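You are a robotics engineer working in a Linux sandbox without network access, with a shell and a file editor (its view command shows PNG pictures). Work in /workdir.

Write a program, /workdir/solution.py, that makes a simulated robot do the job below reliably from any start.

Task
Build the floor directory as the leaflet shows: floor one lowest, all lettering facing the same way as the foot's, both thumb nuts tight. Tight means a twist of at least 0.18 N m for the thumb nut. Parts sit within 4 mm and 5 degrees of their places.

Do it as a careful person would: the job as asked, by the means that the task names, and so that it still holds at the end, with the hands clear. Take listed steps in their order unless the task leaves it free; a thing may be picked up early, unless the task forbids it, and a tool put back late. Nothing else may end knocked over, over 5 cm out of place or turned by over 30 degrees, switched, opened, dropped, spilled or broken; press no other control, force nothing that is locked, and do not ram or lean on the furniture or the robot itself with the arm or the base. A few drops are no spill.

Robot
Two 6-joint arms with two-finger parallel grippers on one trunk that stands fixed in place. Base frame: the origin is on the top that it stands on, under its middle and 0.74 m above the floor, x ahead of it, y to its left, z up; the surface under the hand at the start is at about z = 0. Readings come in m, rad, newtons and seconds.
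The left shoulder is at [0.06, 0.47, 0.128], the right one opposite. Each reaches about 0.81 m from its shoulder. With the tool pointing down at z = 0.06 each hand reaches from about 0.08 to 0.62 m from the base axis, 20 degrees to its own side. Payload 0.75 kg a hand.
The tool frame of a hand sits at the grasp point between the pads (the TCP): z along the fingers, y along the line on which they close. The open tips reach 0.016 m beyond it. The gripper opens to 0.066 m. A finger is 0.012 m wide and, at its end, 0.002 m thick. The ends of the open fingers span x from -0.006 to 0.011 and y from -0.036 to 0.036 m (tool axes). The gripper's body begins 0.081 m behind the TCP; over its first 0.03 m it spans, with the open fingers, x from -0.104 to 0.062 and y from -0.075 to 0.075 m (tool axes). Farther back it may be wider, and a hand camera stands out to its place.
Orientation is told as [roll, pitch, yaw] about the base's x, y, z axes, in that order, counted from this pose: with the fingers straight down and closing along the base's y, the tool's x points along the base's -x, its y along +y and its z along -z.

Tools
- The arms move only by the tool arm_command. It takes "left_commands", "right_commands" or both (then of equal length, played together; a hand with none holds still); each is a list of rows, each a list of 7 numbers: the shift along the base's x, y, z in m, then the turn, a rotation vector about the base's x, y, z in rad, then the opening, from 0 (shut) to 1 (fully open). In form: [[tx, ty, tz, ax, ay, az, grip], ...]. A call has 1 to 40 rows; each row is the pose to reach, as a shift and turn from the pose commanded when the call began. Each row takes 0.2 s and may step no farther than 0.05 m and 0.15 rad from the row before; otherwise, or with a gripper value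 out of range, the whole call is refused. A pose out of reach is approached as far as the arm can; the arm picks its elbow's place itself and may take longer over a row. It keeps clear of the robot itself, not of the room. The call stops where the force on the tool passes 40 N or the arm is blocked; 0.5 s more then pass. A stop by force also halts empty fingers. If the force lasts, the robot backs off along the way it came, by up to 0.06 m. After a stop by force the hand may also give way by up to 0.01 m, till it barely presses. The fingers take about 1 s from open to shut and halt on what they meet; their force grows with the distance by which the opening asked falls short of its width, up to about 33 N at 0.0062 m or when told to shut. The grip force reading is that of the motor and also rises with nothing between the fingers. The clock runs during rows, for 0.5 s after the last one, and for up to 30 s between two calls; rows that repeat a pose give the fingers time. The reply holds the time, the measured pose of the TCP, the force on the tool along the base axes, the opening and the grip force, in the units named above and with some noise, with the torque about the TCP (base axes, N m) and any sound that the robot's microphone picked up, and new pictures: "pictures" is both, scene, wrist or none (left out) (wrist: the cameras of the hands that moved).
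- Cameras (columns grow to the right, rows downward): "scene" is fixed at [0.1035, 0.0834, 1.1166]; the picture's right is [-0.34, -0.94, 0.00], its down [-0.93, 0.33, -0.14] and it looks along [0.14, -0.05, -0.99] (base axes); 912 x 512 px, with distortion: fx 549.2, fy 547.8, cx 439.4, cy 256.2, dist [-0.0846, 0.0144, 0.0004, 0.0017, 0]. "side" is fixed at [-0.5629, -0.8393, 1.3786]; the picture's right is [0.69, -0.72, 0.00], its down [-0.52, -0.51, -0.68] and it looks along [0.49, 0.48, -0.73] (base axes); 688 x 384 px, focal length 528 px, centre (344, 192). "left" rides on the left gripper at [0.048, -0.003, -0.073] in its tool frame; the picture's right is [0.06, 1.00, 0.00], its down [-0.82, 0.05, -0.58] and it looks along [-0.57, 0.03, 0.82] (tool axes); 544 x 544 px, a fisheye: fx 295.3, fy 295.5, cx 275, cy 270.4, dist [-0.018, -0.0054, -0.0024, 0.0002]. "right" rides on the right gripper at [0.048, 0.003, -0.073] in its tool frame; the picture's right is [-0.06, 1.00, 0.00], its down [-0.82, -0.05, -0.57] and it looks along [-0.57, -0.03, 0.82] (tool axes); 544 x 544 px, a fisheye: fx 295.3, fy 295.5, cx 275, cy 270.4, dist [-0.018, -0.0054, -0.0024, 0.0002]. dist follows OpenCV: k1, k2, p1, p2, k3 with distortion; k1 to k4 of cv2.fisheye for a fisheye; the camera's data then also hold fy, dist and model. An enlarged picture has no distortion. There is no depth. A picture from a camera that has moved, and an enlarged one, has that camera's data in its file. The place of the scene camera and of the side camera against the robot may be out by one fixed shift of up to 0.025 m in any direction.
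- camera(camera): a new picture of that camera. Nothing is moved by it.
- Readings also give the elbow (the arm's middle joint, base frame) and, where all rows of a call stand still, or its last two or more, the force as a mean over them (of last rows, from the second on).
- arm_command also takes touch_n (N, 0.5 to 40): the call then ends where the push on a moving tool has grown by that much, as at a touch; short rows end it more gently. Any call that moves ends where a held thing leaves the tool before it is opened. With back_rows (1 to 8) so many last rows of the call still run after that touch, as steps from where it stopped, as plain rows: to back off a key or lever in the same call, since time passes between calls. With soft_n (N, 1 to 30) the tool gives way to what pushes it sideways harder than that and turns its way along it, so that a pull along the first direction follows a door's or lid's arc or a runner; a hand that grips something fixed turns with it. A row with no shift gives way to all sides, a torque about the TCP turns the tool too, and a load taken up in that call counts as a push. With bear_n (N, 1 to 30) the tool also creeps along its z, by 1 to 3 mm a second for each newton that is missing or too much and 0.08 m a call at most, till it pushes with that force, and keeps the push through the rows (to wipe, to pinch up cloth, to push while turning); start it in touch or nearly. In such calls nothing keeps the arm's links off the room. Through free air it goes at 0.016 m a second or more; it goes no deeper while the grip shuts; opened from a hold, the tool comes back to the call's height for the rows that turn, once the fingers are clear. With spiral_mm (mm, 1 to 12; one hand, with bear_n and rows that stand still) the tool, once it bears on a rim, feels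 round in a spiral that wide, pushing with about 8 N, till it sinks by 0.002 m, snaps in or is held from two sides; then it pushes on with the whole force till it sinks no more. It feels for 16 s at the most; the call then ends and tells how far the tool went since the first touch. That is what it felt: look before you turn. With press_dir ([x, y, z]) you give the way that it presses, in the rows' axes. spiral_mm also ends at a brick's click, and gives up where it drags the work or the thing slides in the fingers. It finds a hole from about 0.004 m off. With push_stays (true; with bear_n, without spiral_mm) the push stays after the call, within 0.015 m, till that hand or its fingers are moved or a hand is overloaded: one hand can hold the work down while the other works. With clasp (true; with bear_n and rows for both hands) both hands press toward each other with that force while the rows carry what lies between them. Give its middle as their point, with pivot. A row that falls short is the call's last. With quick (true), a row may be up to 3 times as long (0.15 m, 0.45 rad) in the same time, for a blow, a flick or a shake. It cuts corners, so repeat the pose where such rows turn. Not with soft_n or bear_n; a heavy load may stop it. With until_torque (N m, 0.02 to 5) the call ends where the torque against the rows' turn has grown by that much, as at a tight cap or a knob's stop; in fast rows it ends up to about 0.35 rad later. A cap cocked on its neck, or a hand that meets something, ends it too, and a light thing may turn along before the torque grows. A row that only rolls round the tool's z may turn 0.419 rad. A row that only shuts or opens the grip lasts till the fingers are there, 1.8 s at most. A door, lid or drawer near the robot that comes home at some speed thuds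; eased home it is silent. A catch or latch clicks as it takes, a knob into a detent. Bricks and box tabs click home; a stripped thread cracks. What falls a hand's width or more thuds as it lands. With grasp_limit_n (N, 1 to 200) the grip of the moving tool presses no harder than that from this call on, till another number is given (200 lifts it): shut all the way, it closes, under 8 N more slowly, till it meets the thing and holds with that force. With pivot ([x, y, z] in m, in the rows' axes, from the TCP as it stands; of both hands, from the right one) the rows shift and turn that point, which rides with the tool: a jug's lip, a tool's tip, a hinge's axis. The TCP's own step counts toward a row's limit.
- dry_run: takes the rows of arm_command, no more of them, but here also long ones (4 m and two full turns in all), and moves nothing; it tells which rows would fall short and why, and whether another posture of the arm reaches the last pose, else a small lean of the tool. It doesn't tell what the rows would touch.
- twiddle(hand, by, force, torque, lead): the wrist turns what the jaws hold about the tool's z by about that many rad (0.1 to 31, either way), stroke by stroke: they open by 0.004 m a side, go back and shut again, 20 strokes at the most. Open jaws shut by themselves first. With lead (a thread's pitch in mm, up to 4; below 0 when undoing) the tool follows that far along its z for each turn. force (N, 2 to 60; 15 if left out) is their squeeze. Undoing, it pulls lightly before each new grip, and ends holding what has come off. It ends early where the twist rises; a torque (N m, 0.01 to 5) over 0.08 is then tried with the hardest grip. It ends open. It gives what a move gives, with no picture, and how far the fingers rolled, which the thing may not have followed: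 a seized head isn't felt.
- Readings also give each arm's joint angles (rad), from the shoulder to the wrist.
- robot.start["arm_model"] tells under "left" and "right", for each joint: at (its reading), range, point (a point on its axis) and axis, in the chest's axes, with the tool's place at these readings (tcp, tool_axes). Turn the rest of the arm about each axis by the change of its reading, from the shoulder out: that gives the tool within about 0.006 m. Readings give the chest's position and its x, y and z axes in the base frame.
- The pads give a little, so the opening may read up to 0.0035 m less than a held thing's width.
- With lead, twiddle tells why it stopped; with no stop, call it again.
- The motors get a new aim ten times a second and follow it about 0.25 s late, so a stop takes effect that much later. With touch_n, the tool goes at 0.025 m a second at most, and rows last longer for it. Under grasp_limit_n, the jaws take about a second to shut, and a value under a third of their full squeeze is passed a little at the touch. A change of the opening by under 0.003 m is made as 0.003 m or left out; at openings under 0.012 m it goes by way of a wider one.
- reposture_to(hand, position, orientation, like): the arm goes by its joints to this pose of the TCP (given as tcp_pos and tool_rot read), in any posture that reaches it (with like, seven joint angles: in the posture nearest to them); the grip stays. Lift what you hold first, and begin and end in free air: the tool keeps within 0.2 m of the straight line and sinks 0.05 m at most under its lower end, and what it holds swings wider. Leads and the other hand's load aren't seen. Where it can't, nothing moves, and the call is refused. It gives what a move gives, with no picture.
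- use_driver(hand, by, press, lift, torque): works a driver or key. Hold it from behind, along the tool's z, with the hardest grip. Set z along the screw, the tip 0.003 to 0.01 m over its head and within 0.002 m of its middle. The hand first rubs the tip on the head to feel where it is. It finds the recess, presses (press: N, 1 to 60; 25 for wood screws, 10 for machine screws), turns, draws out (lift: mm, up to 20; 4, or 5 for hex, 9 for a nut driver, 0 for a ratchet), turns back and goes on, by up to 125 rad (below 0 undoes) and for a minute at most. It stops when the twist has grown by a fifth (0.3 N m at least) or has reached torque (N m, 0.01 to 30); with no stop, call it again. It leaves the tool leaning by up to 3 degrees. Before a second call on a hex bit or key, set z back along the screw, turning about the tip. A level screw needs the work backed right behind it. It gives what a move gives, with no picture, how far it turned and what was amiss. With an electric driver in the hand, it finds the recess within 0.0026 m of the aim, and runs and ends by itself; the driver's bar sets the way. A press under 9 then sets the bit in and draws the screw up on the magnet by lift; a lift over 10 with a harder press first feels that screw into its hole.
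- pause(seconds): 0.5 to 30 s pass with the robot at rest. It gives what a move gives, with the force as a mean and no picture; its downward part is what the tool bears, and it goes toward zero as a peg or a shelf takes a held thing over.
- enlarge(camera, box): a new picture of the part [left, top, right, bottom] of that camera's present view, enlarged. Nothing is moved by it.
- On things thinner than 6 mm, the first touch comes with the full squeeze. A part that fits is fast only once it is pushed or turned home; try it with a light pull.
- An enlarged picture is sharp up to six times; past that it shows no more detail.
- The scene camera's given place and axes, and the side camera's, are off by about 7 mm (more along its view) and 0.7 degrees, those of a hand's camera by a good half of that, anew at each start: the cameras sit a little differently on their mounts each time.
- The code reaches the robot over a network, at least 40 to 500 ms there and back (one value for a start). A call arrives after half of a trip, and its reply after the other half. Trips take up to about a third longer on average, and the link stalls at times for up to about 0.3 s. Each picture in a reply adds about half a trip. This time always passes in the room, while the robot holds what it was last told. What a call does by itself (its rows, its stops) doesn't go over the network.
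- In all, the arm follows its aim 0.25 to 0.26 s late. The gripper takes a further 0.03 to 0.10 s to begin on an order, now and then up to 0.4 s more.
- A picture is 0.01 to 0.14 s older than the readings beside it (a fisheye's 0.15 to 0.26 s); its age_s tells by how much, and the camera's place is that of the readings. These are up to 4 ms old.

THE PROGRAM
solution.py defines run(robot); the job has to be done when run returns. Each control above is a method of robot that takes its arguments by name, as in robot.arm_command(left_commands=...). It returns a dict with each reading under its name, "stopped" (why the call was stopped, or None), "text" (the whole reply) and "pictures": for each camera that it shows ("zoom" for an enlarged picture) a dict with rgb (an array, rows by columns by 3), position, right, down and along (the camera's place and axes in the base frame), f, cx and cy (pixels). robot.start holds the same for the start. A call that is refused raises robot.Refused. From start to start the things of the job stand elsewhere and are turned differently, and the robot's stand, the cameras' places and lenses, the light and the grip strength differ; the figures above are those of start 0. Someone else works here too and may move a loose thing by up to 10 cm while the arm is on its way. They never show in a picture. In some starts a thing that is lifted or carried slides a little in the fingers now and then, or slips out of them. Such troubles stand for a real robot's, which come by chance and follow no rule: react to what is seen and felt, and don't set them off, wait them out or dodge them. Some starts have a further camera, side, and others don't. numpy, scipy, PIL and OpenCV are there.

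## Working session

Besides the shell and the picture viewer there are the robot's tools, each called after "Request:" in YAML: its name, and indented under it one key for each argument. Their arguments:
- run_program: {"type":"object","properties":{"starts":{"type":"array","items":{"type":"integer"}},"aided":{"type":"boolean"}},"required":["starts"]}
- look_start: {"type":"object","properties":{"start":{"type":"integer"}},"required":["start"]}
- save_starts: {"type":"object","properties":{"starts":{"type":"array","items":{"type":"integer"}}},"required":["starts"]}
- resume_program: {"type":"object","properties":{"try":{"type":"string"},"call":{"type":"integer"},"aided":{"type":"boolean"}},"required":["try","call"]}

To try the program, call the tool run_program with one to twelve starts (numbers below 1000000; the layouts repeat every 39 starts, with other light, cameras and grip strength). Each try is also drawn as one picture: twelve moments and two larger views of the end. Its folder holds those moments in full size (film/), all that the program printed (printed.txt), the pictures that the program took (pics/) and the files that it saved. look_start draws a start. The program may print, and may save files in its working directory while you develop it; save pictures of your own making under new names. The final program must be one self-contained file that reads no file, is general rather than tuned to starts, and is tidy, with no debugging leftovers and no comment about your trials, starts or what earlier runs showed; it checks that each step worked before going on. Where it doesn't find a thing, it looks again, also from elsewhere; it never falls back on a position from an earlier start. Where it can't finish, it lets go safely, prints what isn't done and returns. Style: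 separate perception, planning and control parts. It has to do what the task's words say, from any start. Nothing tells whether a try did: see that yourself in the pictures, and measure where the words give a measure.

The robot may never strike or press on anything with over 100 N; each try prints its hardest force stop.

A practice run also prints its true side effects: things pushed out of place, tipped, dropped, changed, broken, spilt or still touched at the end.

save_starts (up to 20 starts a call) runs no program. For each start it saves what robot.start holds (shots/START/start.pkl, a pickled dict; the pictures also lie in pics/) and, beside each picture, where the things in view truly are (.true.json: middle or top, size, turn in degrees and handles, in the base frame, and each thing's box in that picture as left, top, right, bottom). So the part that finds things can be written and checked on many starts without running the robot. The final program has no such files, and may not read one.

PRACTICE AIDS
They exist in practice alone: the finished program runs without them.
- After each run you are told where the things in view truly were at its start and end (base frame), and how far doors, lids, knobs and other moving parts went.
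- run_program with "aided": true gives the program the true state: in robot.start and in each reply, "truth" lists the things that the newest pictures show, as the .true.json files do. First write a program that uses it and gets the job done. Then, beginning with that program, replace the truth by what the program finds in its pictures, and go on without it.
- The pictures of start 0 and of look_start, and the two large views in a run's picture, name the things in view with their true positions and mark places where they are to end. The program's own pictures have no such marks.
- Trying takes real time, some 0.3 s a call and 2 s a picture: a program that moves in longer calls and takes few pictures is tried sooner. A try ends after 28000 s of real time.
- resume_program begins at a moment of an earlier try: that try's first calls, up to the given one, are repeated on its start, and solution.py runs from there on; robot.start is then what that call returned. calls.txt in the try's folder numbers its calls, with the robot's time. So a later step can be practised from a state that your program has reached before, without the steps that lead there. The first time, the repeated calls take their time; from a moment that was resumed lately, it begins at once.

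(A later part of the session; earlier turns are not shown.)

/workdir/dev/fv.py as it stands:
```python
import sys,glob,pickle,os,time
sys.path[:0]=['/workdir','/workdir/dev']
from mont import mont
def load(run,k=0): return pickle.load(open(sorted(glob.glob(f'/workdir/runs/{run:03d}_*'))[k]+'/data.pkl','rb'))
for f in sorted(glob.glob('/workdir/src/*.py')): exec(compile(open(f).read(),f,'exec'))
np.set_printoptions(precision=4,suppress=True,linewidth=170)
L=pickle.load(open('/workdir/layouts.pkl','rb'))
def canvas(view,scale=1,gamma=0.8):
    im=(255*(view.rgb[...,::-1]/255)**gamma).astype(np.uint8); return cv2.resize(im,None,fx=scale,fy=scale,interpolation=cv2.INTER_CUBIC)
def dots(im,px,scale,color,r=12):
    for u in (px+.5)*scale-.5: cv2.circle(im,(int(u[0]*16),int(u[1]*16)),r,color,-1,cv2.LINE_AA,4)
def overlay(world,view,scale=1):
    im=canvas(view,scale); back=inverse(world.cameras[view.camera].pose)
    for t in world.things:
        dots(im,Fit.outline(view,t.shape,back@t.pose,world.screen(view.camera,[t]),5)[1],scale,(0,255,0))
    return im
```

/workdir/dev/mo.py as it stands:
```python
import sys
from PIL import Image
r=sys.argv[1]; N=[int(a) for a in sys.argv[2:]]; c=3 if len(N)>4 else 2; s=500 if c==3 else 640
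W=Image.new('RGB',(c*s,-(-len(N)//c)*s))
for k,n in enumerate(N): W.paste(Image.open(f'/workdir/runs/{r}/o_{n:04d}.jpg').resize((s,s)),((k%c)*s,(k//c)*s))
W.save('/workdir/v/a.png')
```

```bash
cd /workdir; cat src/f_belief.py
```

```text
# ======================================================================================================
# Perception: what is believed about arms, cameras and things
# ======================================================================================================

class Belief:
    """One covariance over the errors of all poses; every fitted picture corrects all that it bears on."""

    def __init__(self):
        self.cov, self.members = np.zeros((0, 0)), []

    def enrol(self, member):
        self.members.append(member)
        self.cov = np.pad(self.cov, (0, 6))
        return slice(len(self.cov) - 6, len(self.cov))

    def fade(self, slot, keep, doubt):
        """Keep a share of what is known about six errors and fill up with fresh doubt."""
        self.cov[slot] *= keep
        self.cov[:, slot] *= keep
        self.cov[slot, slot] += (1 - keep ** 2) * np.diag(doubt ** 2)

    def loosen_together(self, bodies, move):
        """Add the doubt that bodies have all made one small move, given in the base frame, or its opposite."""
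        errors = np.zeros(len(self.cov))
        for body in bodies:
            errors[body.slot] = adjoint(inverse(body.pose @ body.pivot)) @ move
        self.cov += np.outer(errors, errors)

    def relation(self, body, other):
        """How the errors move a body against another one, as a small move in the body's frame."""
        return adjoint(inverse(body.pose)) @ (body.slope() - other.slope())

    def worst(self, body, other, point):
        """The largest doubt about a point of a body against another body, as a vector in the base frame."""
        slope = adjoint(shift(*-np.asarray(point)))[:3] @ self.relation(body, other)
        values, vectors = np.linalg.eigh(slope @ self.cov @ slope.T)
        return body.pose[:3, :3] @ vectors[:, -1] * np.sqrt(values[-1])

    def learn(self, fit, slope, noise):
        back = np.linalg.inv(fit.root)
        slope, noise, sharpness = back @ slope, back @ noise @ back.T, np.linalg.inv(fit.cov)
        news = sharpness - np.eye(6)
        gain = self.cov @ slope.T @ np.linalg.inv(np.eye(6) + news @ (slope @ self.cov @ slope.T + noise))
        change = gain @ sharpness @ fit.x
        self.cov = self.cov - gain @ news @ slope @ self.cov
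        self.cov = (self.cov + self.cov.T) / 2
        for number, member in enumerate(self.members):
            member.absorb(change[6 * number:6 * number + 6])


class Limb:
    """An arm's joints: the motors' readings and their constant offsets."""

    def __init__(self, belief, hand):
        self.belief, self.hand, self.parent = belief, hand, None
        self.slot, self.read, self.offset, self.gap = belief.enrol(self), None, np.zeros(6), OPENING
        belief.fade(self.slot, 0, np.array([0.8, 0.9, 0.9, 2.3, 1.8, 1.8]) * DEG)

    @property
    def joints(self):
        return self.read + self.offset

    @property
    def pose(self):
        return tool_at(self.hand, self.joints)

    def slope(self):
        _, points, axes = arm_chain(self.hand, self.joints)
        slope = np.zeros((6, len(self.belief.cov)))
        slope[:, self.slot] = np.hstack([np.cross(points, axes), axes]).T
        return slope

    def absorb(self, change):
        self.offset = self.offset + change


class Body:
    """A thing, a camera or a tool. It sits on a parent, or on the table if that is None."""

    def __init__(self, belief, name, shape, parent, local, doubt):
        self.belief, self.name, self.shape, self.slot = belief, name, shape, belief.enrol(self)
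        self.attach(parent, local, doubt)

    def attach(self, parent, local, doubt, pivot=np.eye(4)):
        """The doubt is about small moves of the frame pivot, which is given in the body's frame."""
        self.parent, self.local, self.pivot = parent, local, pivot
        self.belief.fade(self.slot, 0, doubt)

    def attachment(self):
        """What attach needs to put the body back as it is now."""
        return self.parent, self.local, np.sqrt(self.belief.cov.diagonal()[self.slot]), self.pivot

    def loosen(self, doubt):
        self.belief.cov[self.slot, self.slot] += np.diag(doubt ** 2)

    def reframe(self, turned):
        """The body lies as before, but its own frame is found to be turned against the one assumed."""
        self.local, self.pivot = self.local @ turned, inverse(turned) @ self.pivot

    @property
    def pose(self):
        return self.parent.pose @ self.local if self.parent else self.local

    def rides_on(self, other):
        return self is other or isinstance(self.parent, Body) and self.parent.rides_on(other)

    def base(self):
        """The thing, on the table or in a hand, that this one rides on."""
        return self.parent.base() if self.parent and self.parent.shape else self

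    def slope(self):
        slope = self.parent.slope() if self.parent else np.zeros((6, len(self.belief.cov)))
        slope[:, self.slot] += adjoint(self.pose @ self.pivot)
        return slope

    def absorb(self, change):
        self.local = self.local @ self.pivot @ small_move(change) @ inverse(self.pivot)


class World:
    """The believed state of the workplace."""

    SWAY = spread(0.7, 0.15)

    def __init__(self, start):
        self.belief, self.things = Belief(), []
        self.limbs = {hand: Limb(self.belief, hand) for hand in HANDS}
        self.tools, self.cameras = {}, {}
        for hand, limb in self.limbs.items():
            self.tools[hand] = Body(self.belief, hand + " tool", None, limb, np.eye(4), self.SWAY)
        for name, picture in start["pictures"].items():
            if name in HANDS:
                place = self.tools[name], camera_mount(name), spread((2.5, 2.5, 5), 0.3)
            else:
                place = None, View(picture).given, spread((13, 13, 16), 0.5)
            self.cameras[name] = Body(self.belief, name, None, *place)
        self.note(start)

    def note(self, reply):
        for hand, limb in self.limbs.items():
            if hand + "_tcp_pos" in reply:
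                motors = np.delete(reply[hand + "_joint angles"], 2) * JOINT_SIGN[hand]
                self.note_tool(hand, read_pose(reply, hand), motors)
                limb.gap = reply[hand + "_finger_gap"]

    def note_tool(self, hand, pose, near):
        """A new reading of a tool's pose. What is known of its sway fades as the arm moves."""
        limb, tool = self.limbs[hand], self.tools[hand]
        read = joints_for(hand, pose, near)
        read = near if read is None or np.abs(read - near).max() > 0.2 else read
        keep = 0.0 if limb.read is None else 0.98 * np.exp(-norm(read - limb.read))
        limb.read, tool.local = read, between(np.eye(4), tool.local, keep)
        self.belief.fade(tool.slot, keep, self.SWAY)

    @contextlib.contextmanager
    def supposing(self, hand, joints):
        """The world as it would be with an arm at other joint angles."""
        limb = self.limbs[hand]
        read, limb.read = limb.read, joints - limb.offset
        yield
        limb.read = read

    def add(self, name, shape, parent, local, doubt):
        self.things.append(Body(self.belief, name, shape, parent, local, doubt))
        return self.things[-1]

    def thing(self, name):
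        return next((thing for thing in self.things if thing.name == name), None)

    def load(self, hand):
        return next((thing for thing in self.things if thing.parent is self.tools[hand]), None)

    def standing(self):
        return [thing for thing in self.things if not thing.parent]

    def riders(self, body):
        return [body] + [thing for thing in self.things if thing is not body and thing.rides_on(body)]

    def loaded_shape(self, body):
        """A body's shape together with all that sits firmly on it; the posts lean loosely in their holder."""
        shape, back = Shape(), inverse(body.pose)
        for thing in [body] if body.shape is HOLDER else self.riders(body):
            shape.add(thing.shape, back @ thing.pose)
        return shape

    def sunk(self, points, skip):
        """How deep points lie in the table or in the things other than skip."""
        blocks = [(inverse(t.pose @ pose), half) for t in self.things if t is not skip for pose, half in t.shape.blocks]
        return np.max([(half - np.abs(apply(back, points))).min(-1) for back, half in blocks] + [-points[..., 2]], axis=0)

    def arm_balls(self, hand, joints=None, gap=None):
        limb = self.limbs[hand]
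        tool, points, _ = arm_chain(hand, limb.joints if joints is None else joints)
        return np.vstack([moved_balls(tool, hand_balls(limb.gap if gap is None else gap)), link_balls(points)])

    def screen(self, camera, skip):
        """A test of which points, in a camera's frame, lie behind the arms or behind things not in skip."""
        pose = self.cameras[camera].pose
        shapes = [(thing.shape, thing.pose, -0.0002) for thing in self.things if thing not in skip]
        shapes += [(finger_shape(round(self.limbs[h].gap, 3)), self.tools[h].pose, 0.0008) for h in HANDS]
        balls = np.vstack([self.arm_balls(h)[FINGERS + len(HAND_BALLS) * (h == camera):] for h in HANDS])
        shapes = [(shape, inverse(where) @ pose, grow) for shape, where, grow in shapes]

        def hidden(points):
            behind = balls_hide(balls, pose[:3, 3], apply(pose, points))
            for shape, back, grow in shapes:
                behind |= shape.hides(back[:3, 3], apply(back, points), grow)
            return behind

        return hidden


def read_pose(reply, hand):
    roll, pitch, yaw = reply[hand + "_tool_rot"]
    return frame(rot_z(yaw) @ rot_y(pitch) @ rot_x(roll) @ DOWN, reply[hand + "_tcp_pos"])


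class Eyes:
    """Takes pictures and corrects the world's belief by them."""

    NUDGED, SLIPPED = spread((7, 7, 0), (0, 0, 2)), spread((6, 0.3, 6), (3, 8, 1))
    SLACK = {None: SLIPPED, HOLDER: spread(0, (3.5, 3.5, 0)), RACK: spread((10, 0, 0), (3, 0, 0))}

    def __init__(self, robot, world):
        self.robot, self.world, self.belief = robot, world, world.belief
        self.whole = {name: View(picture) for name, picture in robot.start["pictures"].items()}

    def picture(self, camera, points=None):
        """A new picture; enlarged round the given points, where that pays."""
        box = None if points is None else self._box(camera, points)
        if box is None:
            view = View(self.robot.camera(camera=camera)["pictures"][camera])
        else:
            view = View(self.robot.enlarge(camera=camera, box=box)["pictures"]["zoom"])
        view.camera = camera
        if camera in HANDS:
            self.world.note_tool(camera, view.given @ inverse(camera_mount(camera)), self.world.limbs[camera].read)
        return view

    def _box(self, camera, points):
        whole = self.whole[camera]
        pixels = whole.project(apply(inverse(self.world.cameras[camera].pose), points))
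        pixels = np.clip(pixels, 0, whole.size)
        share = max(((np.ptp(pixels, axis=0) + 30) / whole.size).max(), 0.2)
        if share > 0.6:
            return None
        half = share * whole.size / 2
        middle = np.clip((pixels.min(0) + pixels.max(0)) / 2, half, whole.size - half)
        return [int(side) for side in np.r_[middle - half, middle + half]]

    def shown(self, camera, points, skip=()):
        """Which points of the base frame a camera should see."""
        seen = apply(inverse(self.world.cameras[camera].pose), points)
        return self.whole[camera].shows(seen, 10) & ~self.world.screen(camera, skip)(seen)

    def noise(self, seen):
        """Covariance of what a fit gets wrong however well it matches, for a pose in the camera's frame."""
        ray = np.r_[inverse(seen)[:3, 3], 0, 0, 0]
        return np.diag(spread(0.15, 0.08) ** 2) + 0.002 ** 2 * np.outer(ray, ray)

    def fit(self, view, body, loaded=False, doubt=None, guess=np.eye(4)):
        """Fit a body, alone or with what sits on it, without learning from it."""
        camera = self.world.cameras[view.camera]
        seen = inverse(camera.pose) @ body.pose @ guess
        slope = adjoint(inverse(guess)) @ self.belief.relation(body, camera)
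        doubt = 1.5 * slope @ self.belief.cov @ slope.T + 4 * self.noise(seen) if doubt is None else np.diag(doubt ** 2)
        skip, shape = (self.world.riders(body), self.world.loaded_shape(body)) if loaded else ([body], body.shape)
        return Fit(view, shape, seen, doubt, self.world.screen(view.camera, skip))

    def sight(self, view, body, loaded=False, doubt=None, least=0.6):
        """Fit a body and learn from it. True if it was found, False if not, None if too little is in view."""
        fit = self.fit(view, body, loaded, doubt)
        if fit.count < 14:
            return None
        if fit.match < 0.75 and doubt is None and any(self.catch_up(view, b) for b in dict.fromkeys((body.base(), body))):
            fit = self.fit(view, body, loaded)
        if fit.match < least:
            return False
        self.learn(view, body, fit)
        return True

    def catch_up(self, view, body):
        """Follow a body that has shifted, on the table, on its support or in the fingers, farther than was reckoned with."""
        slack = self.SLACK.get(body.parent.shape) if body.parent else self.NUDGED
        if slack is None:
            return False
        narrow, cov = self.fit(view, body, loaded=True), self.belief.cov.copy()
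        body.loosen(slack)
        wide = self.fit(view, body, loaded=True)
        if wide.count > 25 and wide.match > max(0.72, narrow.match + 0.1):
            self.learn(view, body, wide)
            return True
        self.belief.cov = cov
        return False

    def likeliest(self, view, body, guesses):
        """Which of these moves of a body, in its own frame, agrees best with a picture."""
        fits = [self.fit(view, body, guess=guess) for guess in guesses]
        return guesses[int(np.argmax([fit.score - 0.5 * fit.count for fit in fits]))]

    def learn(self, view, body, fit):
        noise = self.noise(fit.pose) + np.diag((0.03 * fit.root @ fit.x) ** 2)
        if body.shape in BOARDS and abs(unit(inverse(fit.pose)[:3, 3])[1]) < 0.15:
            # Seen edge-on, the lower edges of a board are easily mistaken.
            about_top = adjoint(shift(z=2 * body.shape.blocks[0][1][2])) * spread((3, 0, 5), (4, 4, 0))
            noise += about_top @ about_top.T
        self.belief.learn(fit, self.belief.relation(body, self.world.cameras[view.camera]), noise)

    def sight_fingers(self, view):
        """Finds where a hand's camera sits against its own fingers."""
        tool, camera = self.world.tools[view.camera], self.world.cameras[view.camera]
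        slope, seen = self.belief.relation(tool, camera), inverse(camera.local)
        doubt = 1.5 * slope @ self.belief.cov @ slope.T + self.noise(seen)
        fit = Fit(view, finger_shape(round(self.world.limbs[view.camera].gap, 4)), seen, doubt, spacing=4)
        if fit.match > 0.7:
            self.learn(view, tool, fit)
        return fit.match > 0.7
```

```bash
cd /workdir; python3 dev/mo.py 036_start208 20 22 24 25; cat src/d_parts.py | sed -n 1,120p; cat src/c_fit.py
```

```text
# ======================================================================================================
# Perception: the shapes of the parts and of the hand
# ======================================================================================================
# Each part's frame lies under its middle, x along its length, z up; lettering faces its -y.
# A post's x points out of its groove.

SOCKET_X, SOCKET_HALF, SOCKET_FLOOR, FOOT_TOP = 0.108, 0.0104, 0.008, 0.036
POST_LENGTH, STUD_TIP, POST_HALF, GROOVE_HALF = 0.211, 0.2334, 0.010, 0.0037
HOLDER_X, HOLDER_FLOOR, HOLDER_TOP = 0.035, 0.006, 0.030
SLAT_HALF, SLAT_HEIGHT, THICKNESS = 0.104, 0.026, 0.006
PLATE_HALF, PLATE_HEIGHT = 0.075, 0.045
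RAIL_THICKNESS, RAIL_HEIGHT = 0.010, 0.020
NUT_RADIUS, NUT_HEIGHT, THREAD_LENGTH, THREAD_PITCH = 0.0133, 0.018, 0.006, 0.001
RACK_FLOOR, RACK_SLOTS = 0.006, np.arange(8) * 0.03 - 0.105
CARD_HALF, CARD_DEPTH, CARD_RIDGE = 0.21, 0.0965, np.array([0, 0.0375, 0.265])
POST_TOP = SOCKET_FLOOR + POST_LENGTH
FLOOR_COLOURS = ("red", "orange", "yellow", "green", "blue", "purple", "grey")


def foot_shape():
    shape = Shape().box(-0.14, 0.14, -0.0547, 0.0547, 0, SOCKET_FLOOR)
    shape.box(-0.13, 0.13, -0.02, 0.02, SOCKET_FLOOR, FOOT_TOP)
    for x in (-SOCKET_X, SOCKET_X):
        shape.rectangle(x - SOCKET_HALF, x + SOCKET_HALF, -SOCKET_HALF, SOCKET_HALF, FOOT_TOP)
    return shape.block(-0.14, 0.14, -0.055, 0.055, 0, SOCKET_FLOOR).block(-0.13, 0.13, -0.02, 0.02, 0, FOOT_TOP)


def post_shape(ends_only=False):
    h, groove, back = POST_HALF, GROOVE_HALF, POST_HALF - 0.007
    corners = [(-h, -h), (h, -h), (h, -groove), (back, -groove), (back, groove), (h, groove), (h, h), (-h, h)]
    shape = Shape().outline(corners, POST_LENGTH).outline(corners, 0)
    for x, y in () if ends_only else corners:
        shape.line((x, y, 0), (x, y, POST_LENGTH))
    shape.solid(-h, back, -h, h, 0, POST_LENGTH)
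    shape.solid(-h, h, groove, h, 0, POST_LENGTH).solid(-h, h, -h, -groove, 0, POST_LENGTH)
    shape.block(-h, h, -h, h, 0, POST_LENGTH).block(-0.003, 0.003, -0.003, 0.003, POST_LENGTH, STUD_TIP)
    return shape.rod(0.003, POST_LENGTH, STUD_TIP - 0.001).ring(0, 0, STUD_TIP, 0.002)


def board_shape(half, height):
    shape = Shape().box(-half + 0.0002, half - 0.0002, -0.00285, 0.00285, 0.0001, height - 0.0001)
    return shape.block(-half, half, -THICKNESS / 2, THICKNESS / 2, 0, height)


def rail_shape():
    shape = Shape().box(-0.126, 0.126, -0.0129, 0.0129, 0, RAIL_THICKNESS)
    shape.box(-0.0798, 0.0798, -0.0076, 0.0076, RAIL_THICKNESS, RAIL_HEIGHT)
    shape.rectangle(-0.0762, 0.0762, -0.004, 0.004, RAIL_HEIGHT).block(-0.126, 0.126, -0.013, 0.013, 0, RAIL_HEIGHT)
    return shape.ring(-SOCKET_X, 0, RAIL_THICKNESS, 0.004).ring(SOCKET_X, 0, RAIL_THICKNESS, 0.004)


def nut_shape():
    shape = Shape().rod(NUT_RADIUS, 0.006, NUT_HEIGHT).rod(0.0073, 0, 0.006)
    shape.ring(0, 0, NUT_HEIGHT, NUT_RADIUS).ring(0, 0, 0.006, NUT_RADIUS)
    shape.block(-0.0125, 0.0125, -0.0125, 0.0125, 0, NUT_HEIGHT)
    return shape.ring(0, 0, 0, 0.0073).ring(0, 0, NUT_HEIGHT, 0.0031)


def rack_shape():
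    shape = Shape().box(-0.085, 0.085, -0.125, 0.125, 0, RACK_FLOOR)
    walls = np.r_[-0.125, np.c_[RACK_SLOTS - 0.004, RACK_SLOTS + 0.004].ravel(), 0.125].reshape(-1, 2)
    for x, (y0, y1) in itertools.product((-0.062, 0.062), walls):
        shape.box(x - 0.007, x + 0.007, y0, y1, RACK_FLOOR, 0.014, bottom=False)
    return shape.block(-0.085, 0.085, -0.125, 0.125, 0, 0.014)


def full_rack_shape():
    """The rack before it is known which board stands where."""
    shape = Shape().box(-0.085, 0.085, -0.125, 0.125, 0, RACK_FLOOR).block(-0.104, 0.104, -0.125, 0.125, 0, 0.051)
    for y in RACK_SLOTS[1:-1]:
        shape.add(board_shape(SLAT_HALF, SLAT_HEIGHT), shift(0, y, RACK_FLOOR))
    return shape


def holder_shape(full=False):
    """The posts' holder; if full, with posts of which it is not yet known how they lean."""
    shape = Shape().box(-0.07, 0.07, -0.035, 0.035, 0, HOLDER_TOP).block(-0.07, 0.07, -0.035, 0.035, 0, HOLDER_TOP)
    for x in (-HOLDER_X, HOLDER_X) if full else ():
        sides = x - POST_HALF, x + POST_HALF, -POST_HALF, POST_HALF
        shape.rectangle(*sides, HOLDER_TOP).solid(*sides, HOLDER_TOP, HOLDER_FLOOR + POST_LENGTH)
        shape.block(x - 0.025, x + 0.025, -0.025, 0.025, HOLDER_TOP, HOLDER_FLOOR + STUD_TIP)
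        for corner in itertools.product(sides[:2], sides[2:]):
            shape.line((*corner, HOLDER_TOP), (*corner, HOLDER_TOP + 0.04))
    return shape


def leaflet_shape():
    """A tent card; its blocks allow for its place being known only roughly."""
    half, front, ridge, back = CARD_HALF, np.array([0, -CARD_DEPTH, 0]), CARD_RIDGE, np.array([0, CARD_DEPTH, 0])
    shape = Shape().line(front - half * EX, front + half * EX, ridge + half * EX, ridge - half * EX, front - half * EX)
    shape.solids.append(hull([point + side * half * EX for point in (front, ridge, back) for side in (-1, 1)]))
    for foot in (front, back):
        slope = frame(rot_x(np.arctan2(foot[1] - ridge[1], ridge[2])), foot)
        shape.block(-half - 0.008, half + 0.008, -0.006, 0.006, 0, norm(ridge - foot) + 0.005, slope)
    return shape


def hull(points):
    planes = np.unique(ConvexHull(points).equations.round(7), axis=0)
    return planes[:, :3], -planes[:, 3]


FOOT, POST, POST_ENDS, RAIL, NUT = foot_shape(), post_shape(), post_shape(ends_only=True), rail_shape(), nut_shape()
SLAT, PLATE = board_shape(SLAT_HALF, SLAT_HEIGHT), board_shape(PLATE_HALF, PLATE_HEIGHT)
BOARDS, LOOSE_PARTS = (SLAT, PLATE), (SLAT, PLATE, POST, RAIL, NUT)
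RACK, FULL_RACK, HOLDER, FULL_HOLDER = rack_shape(), full_rack_shape(), holder_shape(), holder_shape(full=True)
LEAFLET = leaflet_shape()

OPENING = 0.066
TIP = np.array([0.0038, 0.0, 0.0158])


@functools.lru_cache(maxsize=64)
def finger_shape(gap):
    """Both fingers in the tool's frame, at this opening."""
    shape = Shape()
    for side in (-1, 1):
        def at(x, z, out=0.0):
            return x * MM, side * (gap / 2 + (out - 0.44 + 0.1015 * (16.65 - z)) * MM), z * MM

# ======================================================================================================
# Perception: pictures and the fitting of edges
# ======================================================================================================

class View:
    """One picture with its lens. Points are given in the camera's frame: right, down, along."""

    def __init__(self, picture):
        self.rgb = np.asarray(picture["rgb"])
        self.size = np.array(self.rgb.shape[1::-1])
        self.focal = np.array([picture["f"], picture.get("fy", picture["f"])])
        self.centre = np.array([picture["cx"], picture["cy"]])
        self.dist = picture.get("dist")
        self.fisheye = picture.get("model") == "fisheye"
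        u, _, v = np.linalg.svd(np.array([picture[k] for k in ("right", "down", "along")]).T)
        self.given = frame(u @ v, picture["position"])
        self.tone = cv2.GaussianBlur(np.sqrt(self.rgb.astype(np.float32) / 255 + 0.01), (0, 0), 0.7)
        self.logs = cv2.GaussianBlur(np.log(self.rgb.astype(np.float32) + 8), (0, 0), 0.7)

    def project(self, points):
        x, y, z = points[..., 0], points[..., 1], points[..., 2]
        if self.fisheye:
            radius = np.hypot(x, y) + 1e-12
            angle = np.arctan2(radius, z)
            a2, k = angle * angle, self.dist
            scale = angle * (1 + a2 * (k[0] + a2 * (k[1] + a2 * (k[2] + a2 * k[3])))) / radius
            x, y = x * scale, y * scale
        else:
            z = np.maximum(z, 1e-4)
            x, y = x / z, y / z
            if self.dist is not None:
                k1, k2, p1, p2, k3 = self.dist
                r2 = np.minimum(x * x + y * y, 2.0)
                scale = 1 + r2 * (k1 + r2 * (k2 + r2 * k3))
                x, y = (x * scale + 2 * p1 * x * y + p2 * (r2 + 2 * x * x),
                        y * scale + p1 * (r2 + 2 * y * y) + 2 * p2 * x * y)
        return np.stack([x, y], -1) * self.focal + self.centre - 0.5

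    def shows(self, points, margin=3):
        pixels = self.project(points)
        inside = ((pixels > margin) & (pixels < self.size - 1 - margin)).all(-1) & (points[..., 2] > 0.005)
        if self.fisheye:
            inside &= np.linalg.norm(pixels - self.centre, axis=-1) < 1.01 * self.focal[0]
        return inside

    def sample(self, image, pixels):
        pixels = pixels.astype(np.float32)
        grid = pixels.reshape(len(pixels), -1, 2)
        values = cv2.remap(image, grid[..., 0], grid[..., 1], cv2.INTER_LINEAR, borderMode=cv2.BORDER_REPLICATE)
        return values.reshape(pixels.shape[:-1] + image.shape[2:])

    def colours(self, points):
        return self.sample(self.logs, self.project(points))

    def edges_across(self, pixels, normals, reach, count=6):
        """The clearest edges on a search line through each pixel: their offsets and strengths (0 to 1)."""
        steps = np.arange(-reach - 2, reach + 3)
        tangents = normals[:, ::-1] * (1, -1)
        line = pixels[:, None] + steps[None, :, None] * normals[:, None]
        strips = np.array([self.sample(self.tone, line + t * tangents[:, None]) for t in (-3, -1.5, 0, 1.5, 3)])
        profile = strips.mean(0)
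        slope = np.linalg.norm(profile[:, 2:] - profile[:, :-2], axis=-1)
        skew = np.linalg.norm(strips[-1] - strips[0], axis=-1)[:, 2:-2] / 3
        before, here, after = slope[:, :-2], slope[:, 1:-1], slope[:, 2:]
        clear = np.maximum(here - 1.5 * skew - 0.006, 0) * ((here > before) & (here >= after))
        fine = 0.5 * (before - after) / np.minimum(before - 2 * here + after, -1e-9)
        best = np.argsort(-clear, axis=1)[:, :count]
        offsets = np.take_along_axis(steps[2:-2] + np.clip(fine, -0.5, 0.5), best, 1)
        strength = np.take_along_axis(clear, best, 1)
        top = strength[:, :1] + 1e-9
        return offsets, strength / (strength + 0.012) * (0.6 + 0.4 * strength / top)


class Shape:
    """A rigid thing in its own frame: edges to look for, convex solids that hide what is behind them,
    and blocks (pose and half sizes) that the arms keep clear of."""

    def __init__(self):
        self.lines, self.rods, self.solids, self.blocks = [], [], [], []

    def line(self, *corners, step=0.000499):
        for a, b in zip(corners, corners[1:]):
            a, b = np.array(a, float), np.array(b, float)
            count = max(2, int(norm(b - a) / step))
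            along = (np.arange(count)[:, None] + 0.5) / count
            self.lines.append((a + along * (b - a), np.tile(unit(b - a), (count, 1))))
        return self

    def outline(self, corners, z):
        return self.line(*[(x, y, z) for x, y in list(corners) + [corners[0]]])

    def rectangle(self, x0, x1, y0, y1, z):
        return self.outline([(x0, y0), (x1, y0), (x1, y1), (x0, y1)], z)

    def ring(self, x, y, z, radius):
        angle = np.linspace(0, 2 * np.pi, 120, endpoint=False)
        cos, sin = np.cos(angle), np.sin(angle)
        self.lines.append((np.c_[x + radius * cos, y + radius * sin, z + 0 * cos], np.c_[-sin, cos, 0 * cos]))
        return self

    def solid(self, x0, x1, y0, y1, z0, z1):
        self.solids.append((np.vstack([np.eye(3), -np.eye(3)]), np.array([x1, y1, z1, -x0, -y0, -z0])))
        return self

    def block(self, x0, x1, y0, y1, z0, z1, pose=np.eye(4)):
        low, high = np.array([x0, y0, z0]), np.array([x1, y1, z1])
        self.blocks.append((pose @ shift(*(low + high) / 2), (high - low) / 2))
        return self

    def box(self, x0, x1, y0, y1, z0, z1, bottom=True):
        self.rectangle(x0, x1, y0, y1, z1)
        if bottom:
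            self.rectangle(x0, x1, y0, y1, z0)
        for x, y in itertools.product((x0, x1), (y0, y1)):
            self.line((x, y, z0), (x, y, z1))
        return self.solid(x0, x1, y0, y1, z0, z1)

    def rod(self, radius, z0, z1):
        """An upright cylinder round the z axis; the lines of its outline depend on the viewpoint."""
        self.rods.append((np.eye(4), radius, z0, z1))
        angle = np.arange(16) * np.pi / 8
        sides = np.vstack([np.c_[np.cos(angle), np.sin(angle), 0 * angle], EZ, -EZ])
        self.solids.append((sides, np.r_[np.full(16, 0.98 * radius), z1, -z0]))
        return self

    def add(self, other, pose):
        rotation, origin = pose[:3, :3], pose[:3, 3]
        self.lines += [(apply(pose, points), directions @ rotation.T) for points, directions in other.lines]
        self.rods += [(pose @ rod[0], *rod[1:]) for rod in other.rods]
        self.solids += [(normals @ rotation.T, limits + normals @ rotation.T @ origin) for normals, limits in other.solids]
        return self

    def edges_from(self, eye):
        """Points on the edges, their directions and the number of their line, for an eye in this frame."""
        lines = list(self.lines)
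        for pose, radius, z0, z1 in self.rods:
            x, y, _ = apply(inverse(pose), eye)
            if np.hypot(x, y) > 1.2 * radius:
                for angle in np.arctan2(y, x) + np.array([-1, 1]) * np.arccos(radius / np.hypot(x, y)):
                    ends = [(radius * np.cos(angle), radius * np.sin(angle), z) for z in (z0, z1)]
                    lines += Shape().line(*apply(pose, ends)).lines
        numbers = np.concatenate([np.full(len(points), k) for k, (points, _) in enumerate(lines)])
        return np.vstack([p for p, _ in lines]), np.vstack([d for _, d in lines]), numbers

    def hides(self, eye, points, grow=-0.00005):
        """Which of the points lie behind or inside this shape, seen from the eye (all in this frame)."""
        hidden = np.zeros(len(points), bool)
        rays = points - eye
        for normals, limits in self.solids:
            room = limits + grow - normals @ eye
            rate = rays @ normals.T
            at = room / np.where(np.abs(rate) < 1e-12, 1e-12, rate)
            enter = np.where(rate < -1e-12, at, 0).max(1)
            leave = np.where(rate >= -1e-12, at, 1).min(1)
            hidden |= np.maximum(enter, 0) < np.minimum(leave, 1)
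        return hidden


class Fit:
    """Lays a shape's edges on a picture's edges. The shape is expected at the pose guess (camera frame),
    give or take a small move with the covariance doubt; hidden(points) tells what lies behind other things.
    Results: pose, x and cov (the move, in units of the doubt), count (edge points in view), match (the
    share of them that was found) and score."""

    NOISE, BEVEL = 2.0, 0.0002

    def __init__(self, view, shape, guess, doubt, hidden=None, starts=30, spacing=5):
        self.view, self.shape, self.guess, self.hidden, self.spacing = view, shape, guess, hidden, spacing
        self.root, self.x, self.cov = np.linalg.cholesky(doubt), np.zeros(6), np.eye(6)
        for reach, tries in ((None, starts), (9, min(starts, 8)), (4, 1)):
            if not self._measure(reach):
                self.count, self.match, self.score = 0, 0.0, 0.0
                break
            self._settle(tries)
        self.pose = self.place(self.x)

    def place(self, x):
        return self.guess @ small_move(self.root @ x)

    @staticmethod
    def outline(view, shape, pose, hidden, spacing):
        """Evenly spaced points on the edges that should be seen, with their pixels, normals and line numbers."""
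        eye = inverse(pose)[:3, 3]
        points, directions, numbers = shape.edges_from(eye)
        seen = apply(pose, points)
        keep = view.shows(seen)
        points, directions, numbers, seen = points[keep], directions[keep], numbers[keep], seen[keep]
        pixels = view.project(seen)
        if len(points):
            step = np.r_[0, np.linalg.norm(np.diff(pixels, axis=0), axis=1) * (np.diff(numbers) == 0)]
            keep = np.diff(np.floor(np.cumsum(step) / spacing), prepend=0) > 0
            keep[keep] = ~shape.hides(eye, points[keep])
            if hidden and keep.any():
                keep[keep] = ~hidden(seen[keep])
            points, directions, pixels, numbers = points[keep], directions[keep], pixels[keep], numbers[keep]
        along = view.project(apply(pose, points + 1e-4 * directions)) - pixels
        along /= np.linalg.norm(along, axis=1, keepdims=True) + 1e-12
        return points, pixels, along[:, ::-1] * (1, -1), numbers

    def _measure(self, reach):
        """Linearise the edges' motion about x and collect the picture's edges near them."""
        pose = self.place(self.x)
        points, pixels, normals, self.numbers = self.outline(self.view, self.shape, pose, self.hidden, self.spacing)
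        self.count = len(points)
        if self.count < 6:
            return False
        moved = np.array([self.view.project(apply(self.place(self.x + 0.01 * e), points)) for e in np.eye(6)])
        self.slope = ((moved - pixels) * normals).sum(-1).T / 0.01
        self.reach = reach or int(np.clip(3 * np.percentile(np.linalg.norm(self.slope, axis=1), 80), 6, 80))
        self.offset, self.strength = self.view.edges_across(pixels, normals, self.reach)
        self.bevel = np.hypot(0.25, self.BEVEL * self.view.focal[0] / np.linalg.norm(apply(pose, points), axis=1).mean())
        return True

    def _support(self, moves, blur):
        """For trial moves of x: each point's best edge, as its support (0 to 1) and its offset."""
        gap = self.offset[None] - (moves @ self.slope.T)[..., None]
        support = self.strength[None] * np.exp(-0.5 * np.minimum((gap / blur) ** 2, 60))
        best = support.argmax(-1)
        return support.max(-1), self.offset[np.arange(self.count)[None], best]

    def _settle(self, tries):
        """Climb from several starts, with ever less blur, and keep the best summit."""
        moves = np.zeros((1, 6))
        if tries > 1:
            typical = np.sqrt((self.slope ** 2).sum(1).mean())
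            pool = np.random.default_rng(0).normal(size=(16 * tries, 6)) * min(1.2, self.reach / (2.5 * typical))
            every = slice(None, None, 1 + self.count // 200)
            gap = self.offset[None, every] - (pool @ self.slope[every].T)[..., None]
            rough = (self.strength[None, every] / (1 + (gap / (self.reach / 8)) ** 2)).max(-1).sum(1)
            moves = np.vstack([moves, pool[np.argsort(-rough)[:tries]]])
        for stage, blur in enumerate(np.geomspace(max(self.reach / 5, 1.5), 1.0, 12 if tries > 1 else 6)):
            support, target = self._support(moves, blur)
            if stage in (4, 8) and len(moves) > 4:
                keep = np.argsort(-support.sum(1))[:max(4, len(moves) // 3)]
                moves, support, target = moves[keep], support[keep], target[keep]
            trust = support / max(self.NOISE, blur) ** 2
            normal = (self.slope.T[None] * trust[:, None]) @ self.slope + np.eye(6)
            moves = np.linalg.solve(normal, ((trust * target) @ self.slope - self.x)[..., None])[..., 0]
        support, target = self._support(moves, 1.2)
        scores = support.sum(1) - ((self.x + moves) ** 2).sum(1)
        best = int(scores.argmax())
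        self.score, self.match = float(scores[best]), float((support[best] > 0.2).mean())
        self.x = self.x + (moves[best] if tries > 1 else self._weigh(support[best] / self.NOISE ** 2, target[best]))

    def _weigh(self, trust, target):
        """The last move. An edge is rounded, so a whole line may show a little to one side, however long it is."""
        lines = (self.numbers == np.unique(self.numbers)[:, None]) * trust
        shared = (lines @ self.slope).T / (lines.sum(1) + self.bevel ** -2)
        self.cov = np.linalg.inv((self.slope.T * trust) @ self.slope - shared @ lines @ self.slope + np.eye(6))
        return self.cov @ ((trust * target) @ self.slope - shared @ lines @ target - self.x)
```

View /workdir/v/a.png

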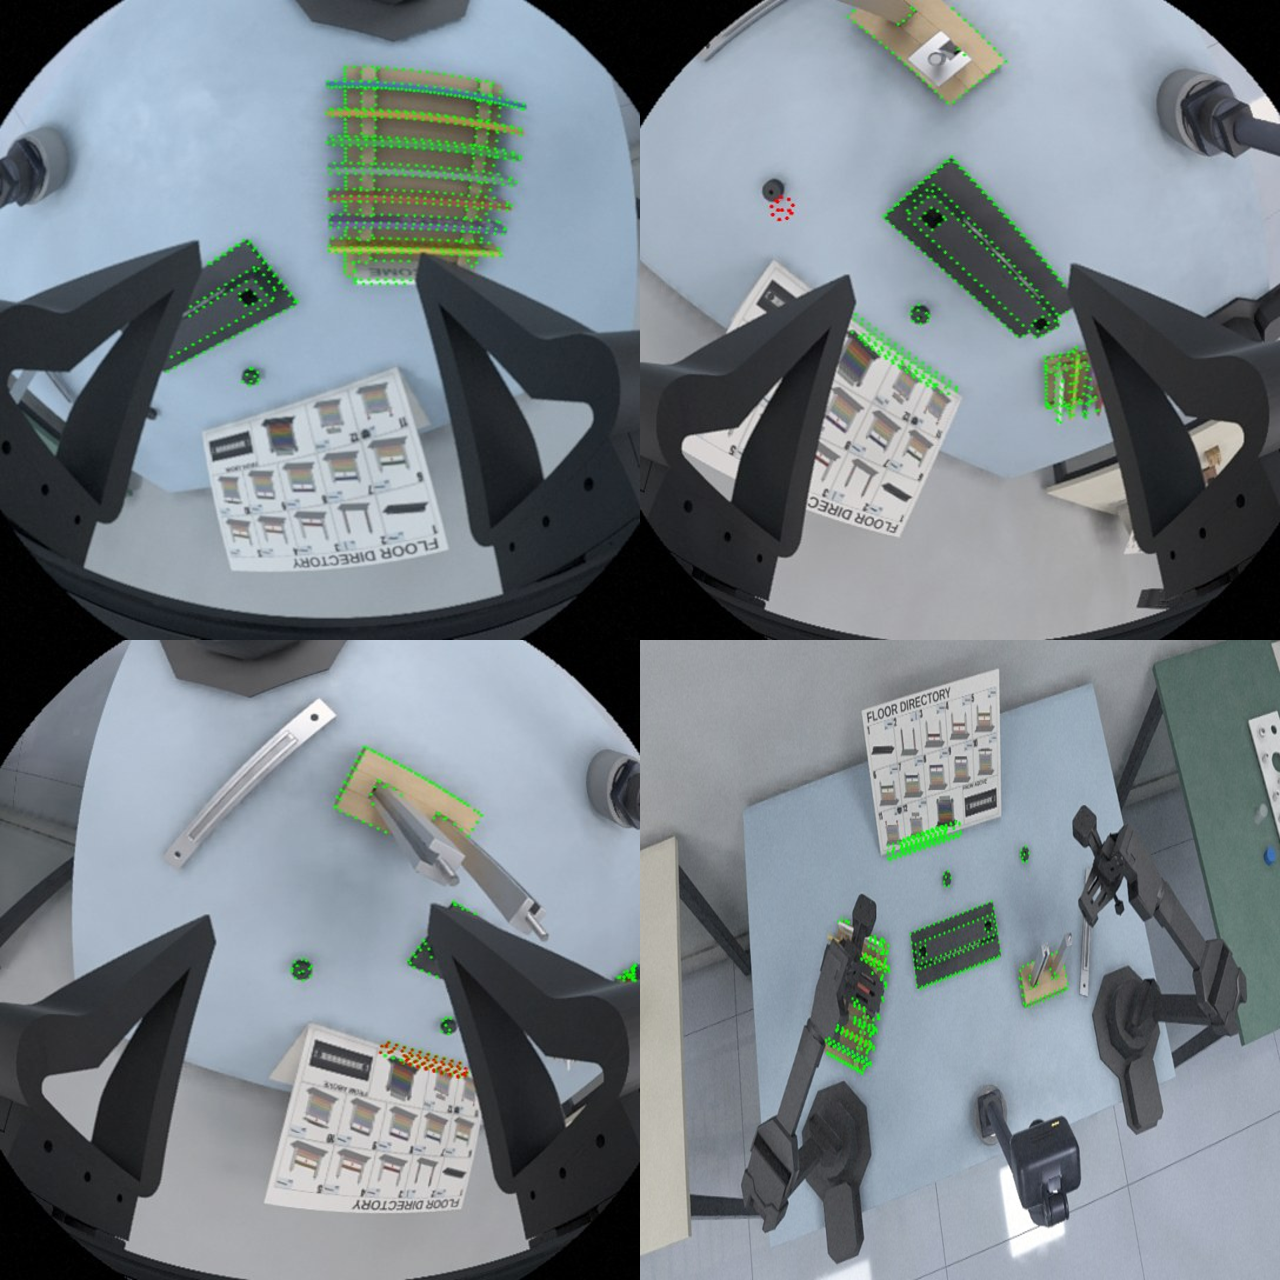

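```bash
cd /workdir; cat dev/ck.py; cat dev/r1.py | head -30; ls runs/036_start208 | grep -v -E '^(ck_|o_|h_)'; ls runs/036_start208/pics | head -30; ls shots | tr '\n' ' '; grep -v " fit " runs/036_start208/log.txt | head -40
```

```text
"""load checkpoints and saved pictures offline"""
from fv import *
import json
class _R:
    Refused=Exception
class _U(pickle.Unpickler):
    def persistent_load(s,n): return _R() if n=='ROB' else globals()[n]
def ck(f): return _U(open(f,'rb')).load()
def pic(world,f,camera):
    p=json.load(open(f[:-4]+'.json')); p['rgb']=cv2.imread(f)[...,::-1].copy(); v=View(p); v.camera=camera
    if camera in HANDS: world.note_tool(camera,v.given@inverse(camera_mount(camera)),joints_for(camera,v.given@inverse(camera_mount(camera))))
    return v
from ck import *
import re
def pics_after(d,n,k):
    """pictures of the calls after call n: (call, file)"""
    C=[l.split() for l in open(d+'/calls.txt') if l.split()[0].isdigit()]
    P=sorted(glob.glob(d+'/pics/*.png')); cam=[int(c[0]) for c in C if c[3] in('camera','enlarge')]
    P=P[len(P)-len(cam):]
    return [(c,p) for c,p in zip(cam,P) if c>n][:k]
if __name__=='__main__':
  for d in sorted(glob.glob('/workdir/runs/03[56]_*')):
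    L=open(d+'/log.txt').read(); m=re.search(r'STEP rail.*?(\d+)\s+\S+ CHECKPOINT brought',L,re.S)
    if not m: continue
    n=int(m[1]); J=ck(glob.glob(d+f'/ck_{n:04d}*')[0]); w=J.world; out=''
    for name in ('first post','second post'):
        p=w.thing(name); S=adjoint(shift(z=-POST_LENGTH))[:3]@w.belief.relation(p,w.thing('foot'))
        out+=f' {(apply(p.local,POST_LENGTH*EZ)[:2]*1e3).round(1)} sd {(np.sqrt(np.diag(S@w.belief.cov@S.T))[:2]*1e3).round(2)}'
    print(d[-12:],out,len(re.findall('WITHDRAW',L[L.index('STEP rail'):L.index('STEP first nut')])))
calls.txt
film
film.png
hc_0399.pkl
hc_0402.pkl
hc_0407.pkl
hc_0410.pkl
hc_0415.pkl
hc_0418.pkl
hc_0423.pkl
hc_0426.pkl
hc_0446.pkl
hc_0449.pkl
hc_0454.pkl
hc_0457.pkl
hc_0476.pkl
hc_0479.pkl
hv_0394.pkl
hv_0396.pkl
hv_0398.pkl
hv_0401.pkl
hv_0404.pkl
hv_0406.pkl
hv_0409.pkl
hv_0412.pkl
hv_0414.pkl
hv_0417.pkl
hv_0420.pkl
hv_0422.pkl
hv_0425.pkl
hv_0441.pkl
hv_0443.pkl
hv_0445.pkl
hv_0448.pkl
hv_0451.pkl
hv_0453.pkl
hv_0456.pkl
hv_0471.pkl
hv_0473.pkl
hv_0475.pkl
hv_0478.pkl
log.txt
pics
printed.txt
solution.py
000_left.json
000_left.png
000_right.json
000_right.png
000_scene.json
000_scene.png
000_side.json
000_side.png
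006_left.json
006_left.png
009_left.json
009_left.png
016_right.json
016_right.png
019_right.json
019_right.png
022_left.json
022_left.png
025_left.json
025_left.png
028_right.json
028_right.png
031_right.json
031_right.png
032_scene.json
032_scene.png
034_zoom.json
034_zoom.png
037_zoom.json
037_zoom.png
0 1 10 11 12 13 14 15 16 17 18 19 2 20 21 22 23 24 25 26 27 28 29 3 30 31 32 33 34 35 36 37 38 4 5 6 7 8 9    0    0.0 STEP cameras
  16   22.1 CHECKPOINT after cameras real 28
  16   22.1 STEP survey
  17   26.2  travel left [232.  135.4 309.8] err [-1.   0.5 -0.1]
  19   35.8  travel left [220.7 317.5 304.6] err [ 0.5 -0.5 -1.5]
  21   46.9  travel right [ 230.3 -136.2  310.1] err [ 0.7  0.3 -0.4]
  22   46.9   CATCHUP second nut False
  23   54.1  travel right [ 221.8 -316.   304. ] err [-0.7 -1.  -0.8]
  24   54.1   CATCHUP rack False
  24   54.1   CATCHUP rail False
  25   54.1   CATCHUP rack False
  25   54.1   CATCHUP rail False
  25   54.1 CHECKPOINT after survey real 118
  25   54.1 STEP inspection
  26   59.6  travel left [177.8 188.6 191.4] err [ 0.8 -1.6 -0.2]
  27   59.6   ink foot 325 - - -
  28   63.1  travel left [199.5 413.9 188. ] err [ 0.7 -0.2  0.1]
  29   63.1   ink blue - - - - - - - - - - - -
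  29   63.1   ink orange - - - - - - - - - - - -
  29   63.1   ink green 220 193 31 - - - 42 111 32 - - -
  29   63.1   ink grey 162 154 18 - - - 24 168 184 - - -
  29   63.1   ink red 247 216 36 - - - 44 215 59 - - -
  29   63.1   ink purple 194 157 20 - - - 22 31 44 - - -
  29   63.1   ink yellow 181 150 23 - - - 118 190 191 - - -
  29   63.1   ink plate 266 5 - - 8 297 - -
  30   66.1  travel right [ 175.8 -244.3  356.9] err [-0.5  0.2 -1.8]
  33   72.4  travel right [ 151.2 -195.5  322.3] err [ 0.5  0.7 -0.5]
  34   72.4  NOTCHES right first post [69.8 38.2 44.9 32.9] ray [0.36, -0.0, -0.93]
  36   81.0  travel right [ 272.9 -188.6  248. ] err [-0.9 -0.4  3.5]
  37   81.0  NOTCHES right first post [33.6 16.8  6.1 12.2] ray [-0.7, 0.0, -0.71]
  37   81.0  GROOVE first post [-1.0, -0.02, -0.0] -179 []
  38   84.5  travel right [ 243.2 -259.8  322.6] err [-0.2  0.7 -0.9]
  39   84.5  NOTCHES right second post [50.4 34.8 37.7 43.8] ray [-0.36, 0.01, -0.93]
  41   92.8  travel right [  82.1 -265.3  279.2] err [ 1.2  0.3 -0.2]
  42   92.8  NOTCHES right second post [28.3 12.3  4.4  1. ] ray [0.72, -0.0, -0.69]
  42   92.8  GROOVE second post [0.01, -1.0, 0.01] -89 []
  42   92.8 CHECKPOINT after inspection real 176
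  42   92.8 STEP first post
  42   92.8 CLOSE_ON right first post pad[  0.   0. 196.] z[0.26, 0.0, -0.97] x[-1.0, 0.0, -0.3]
  44  101.5  travel right [ 211.1 -191.8  272.3] err [0.5 0.9 0.2]
```

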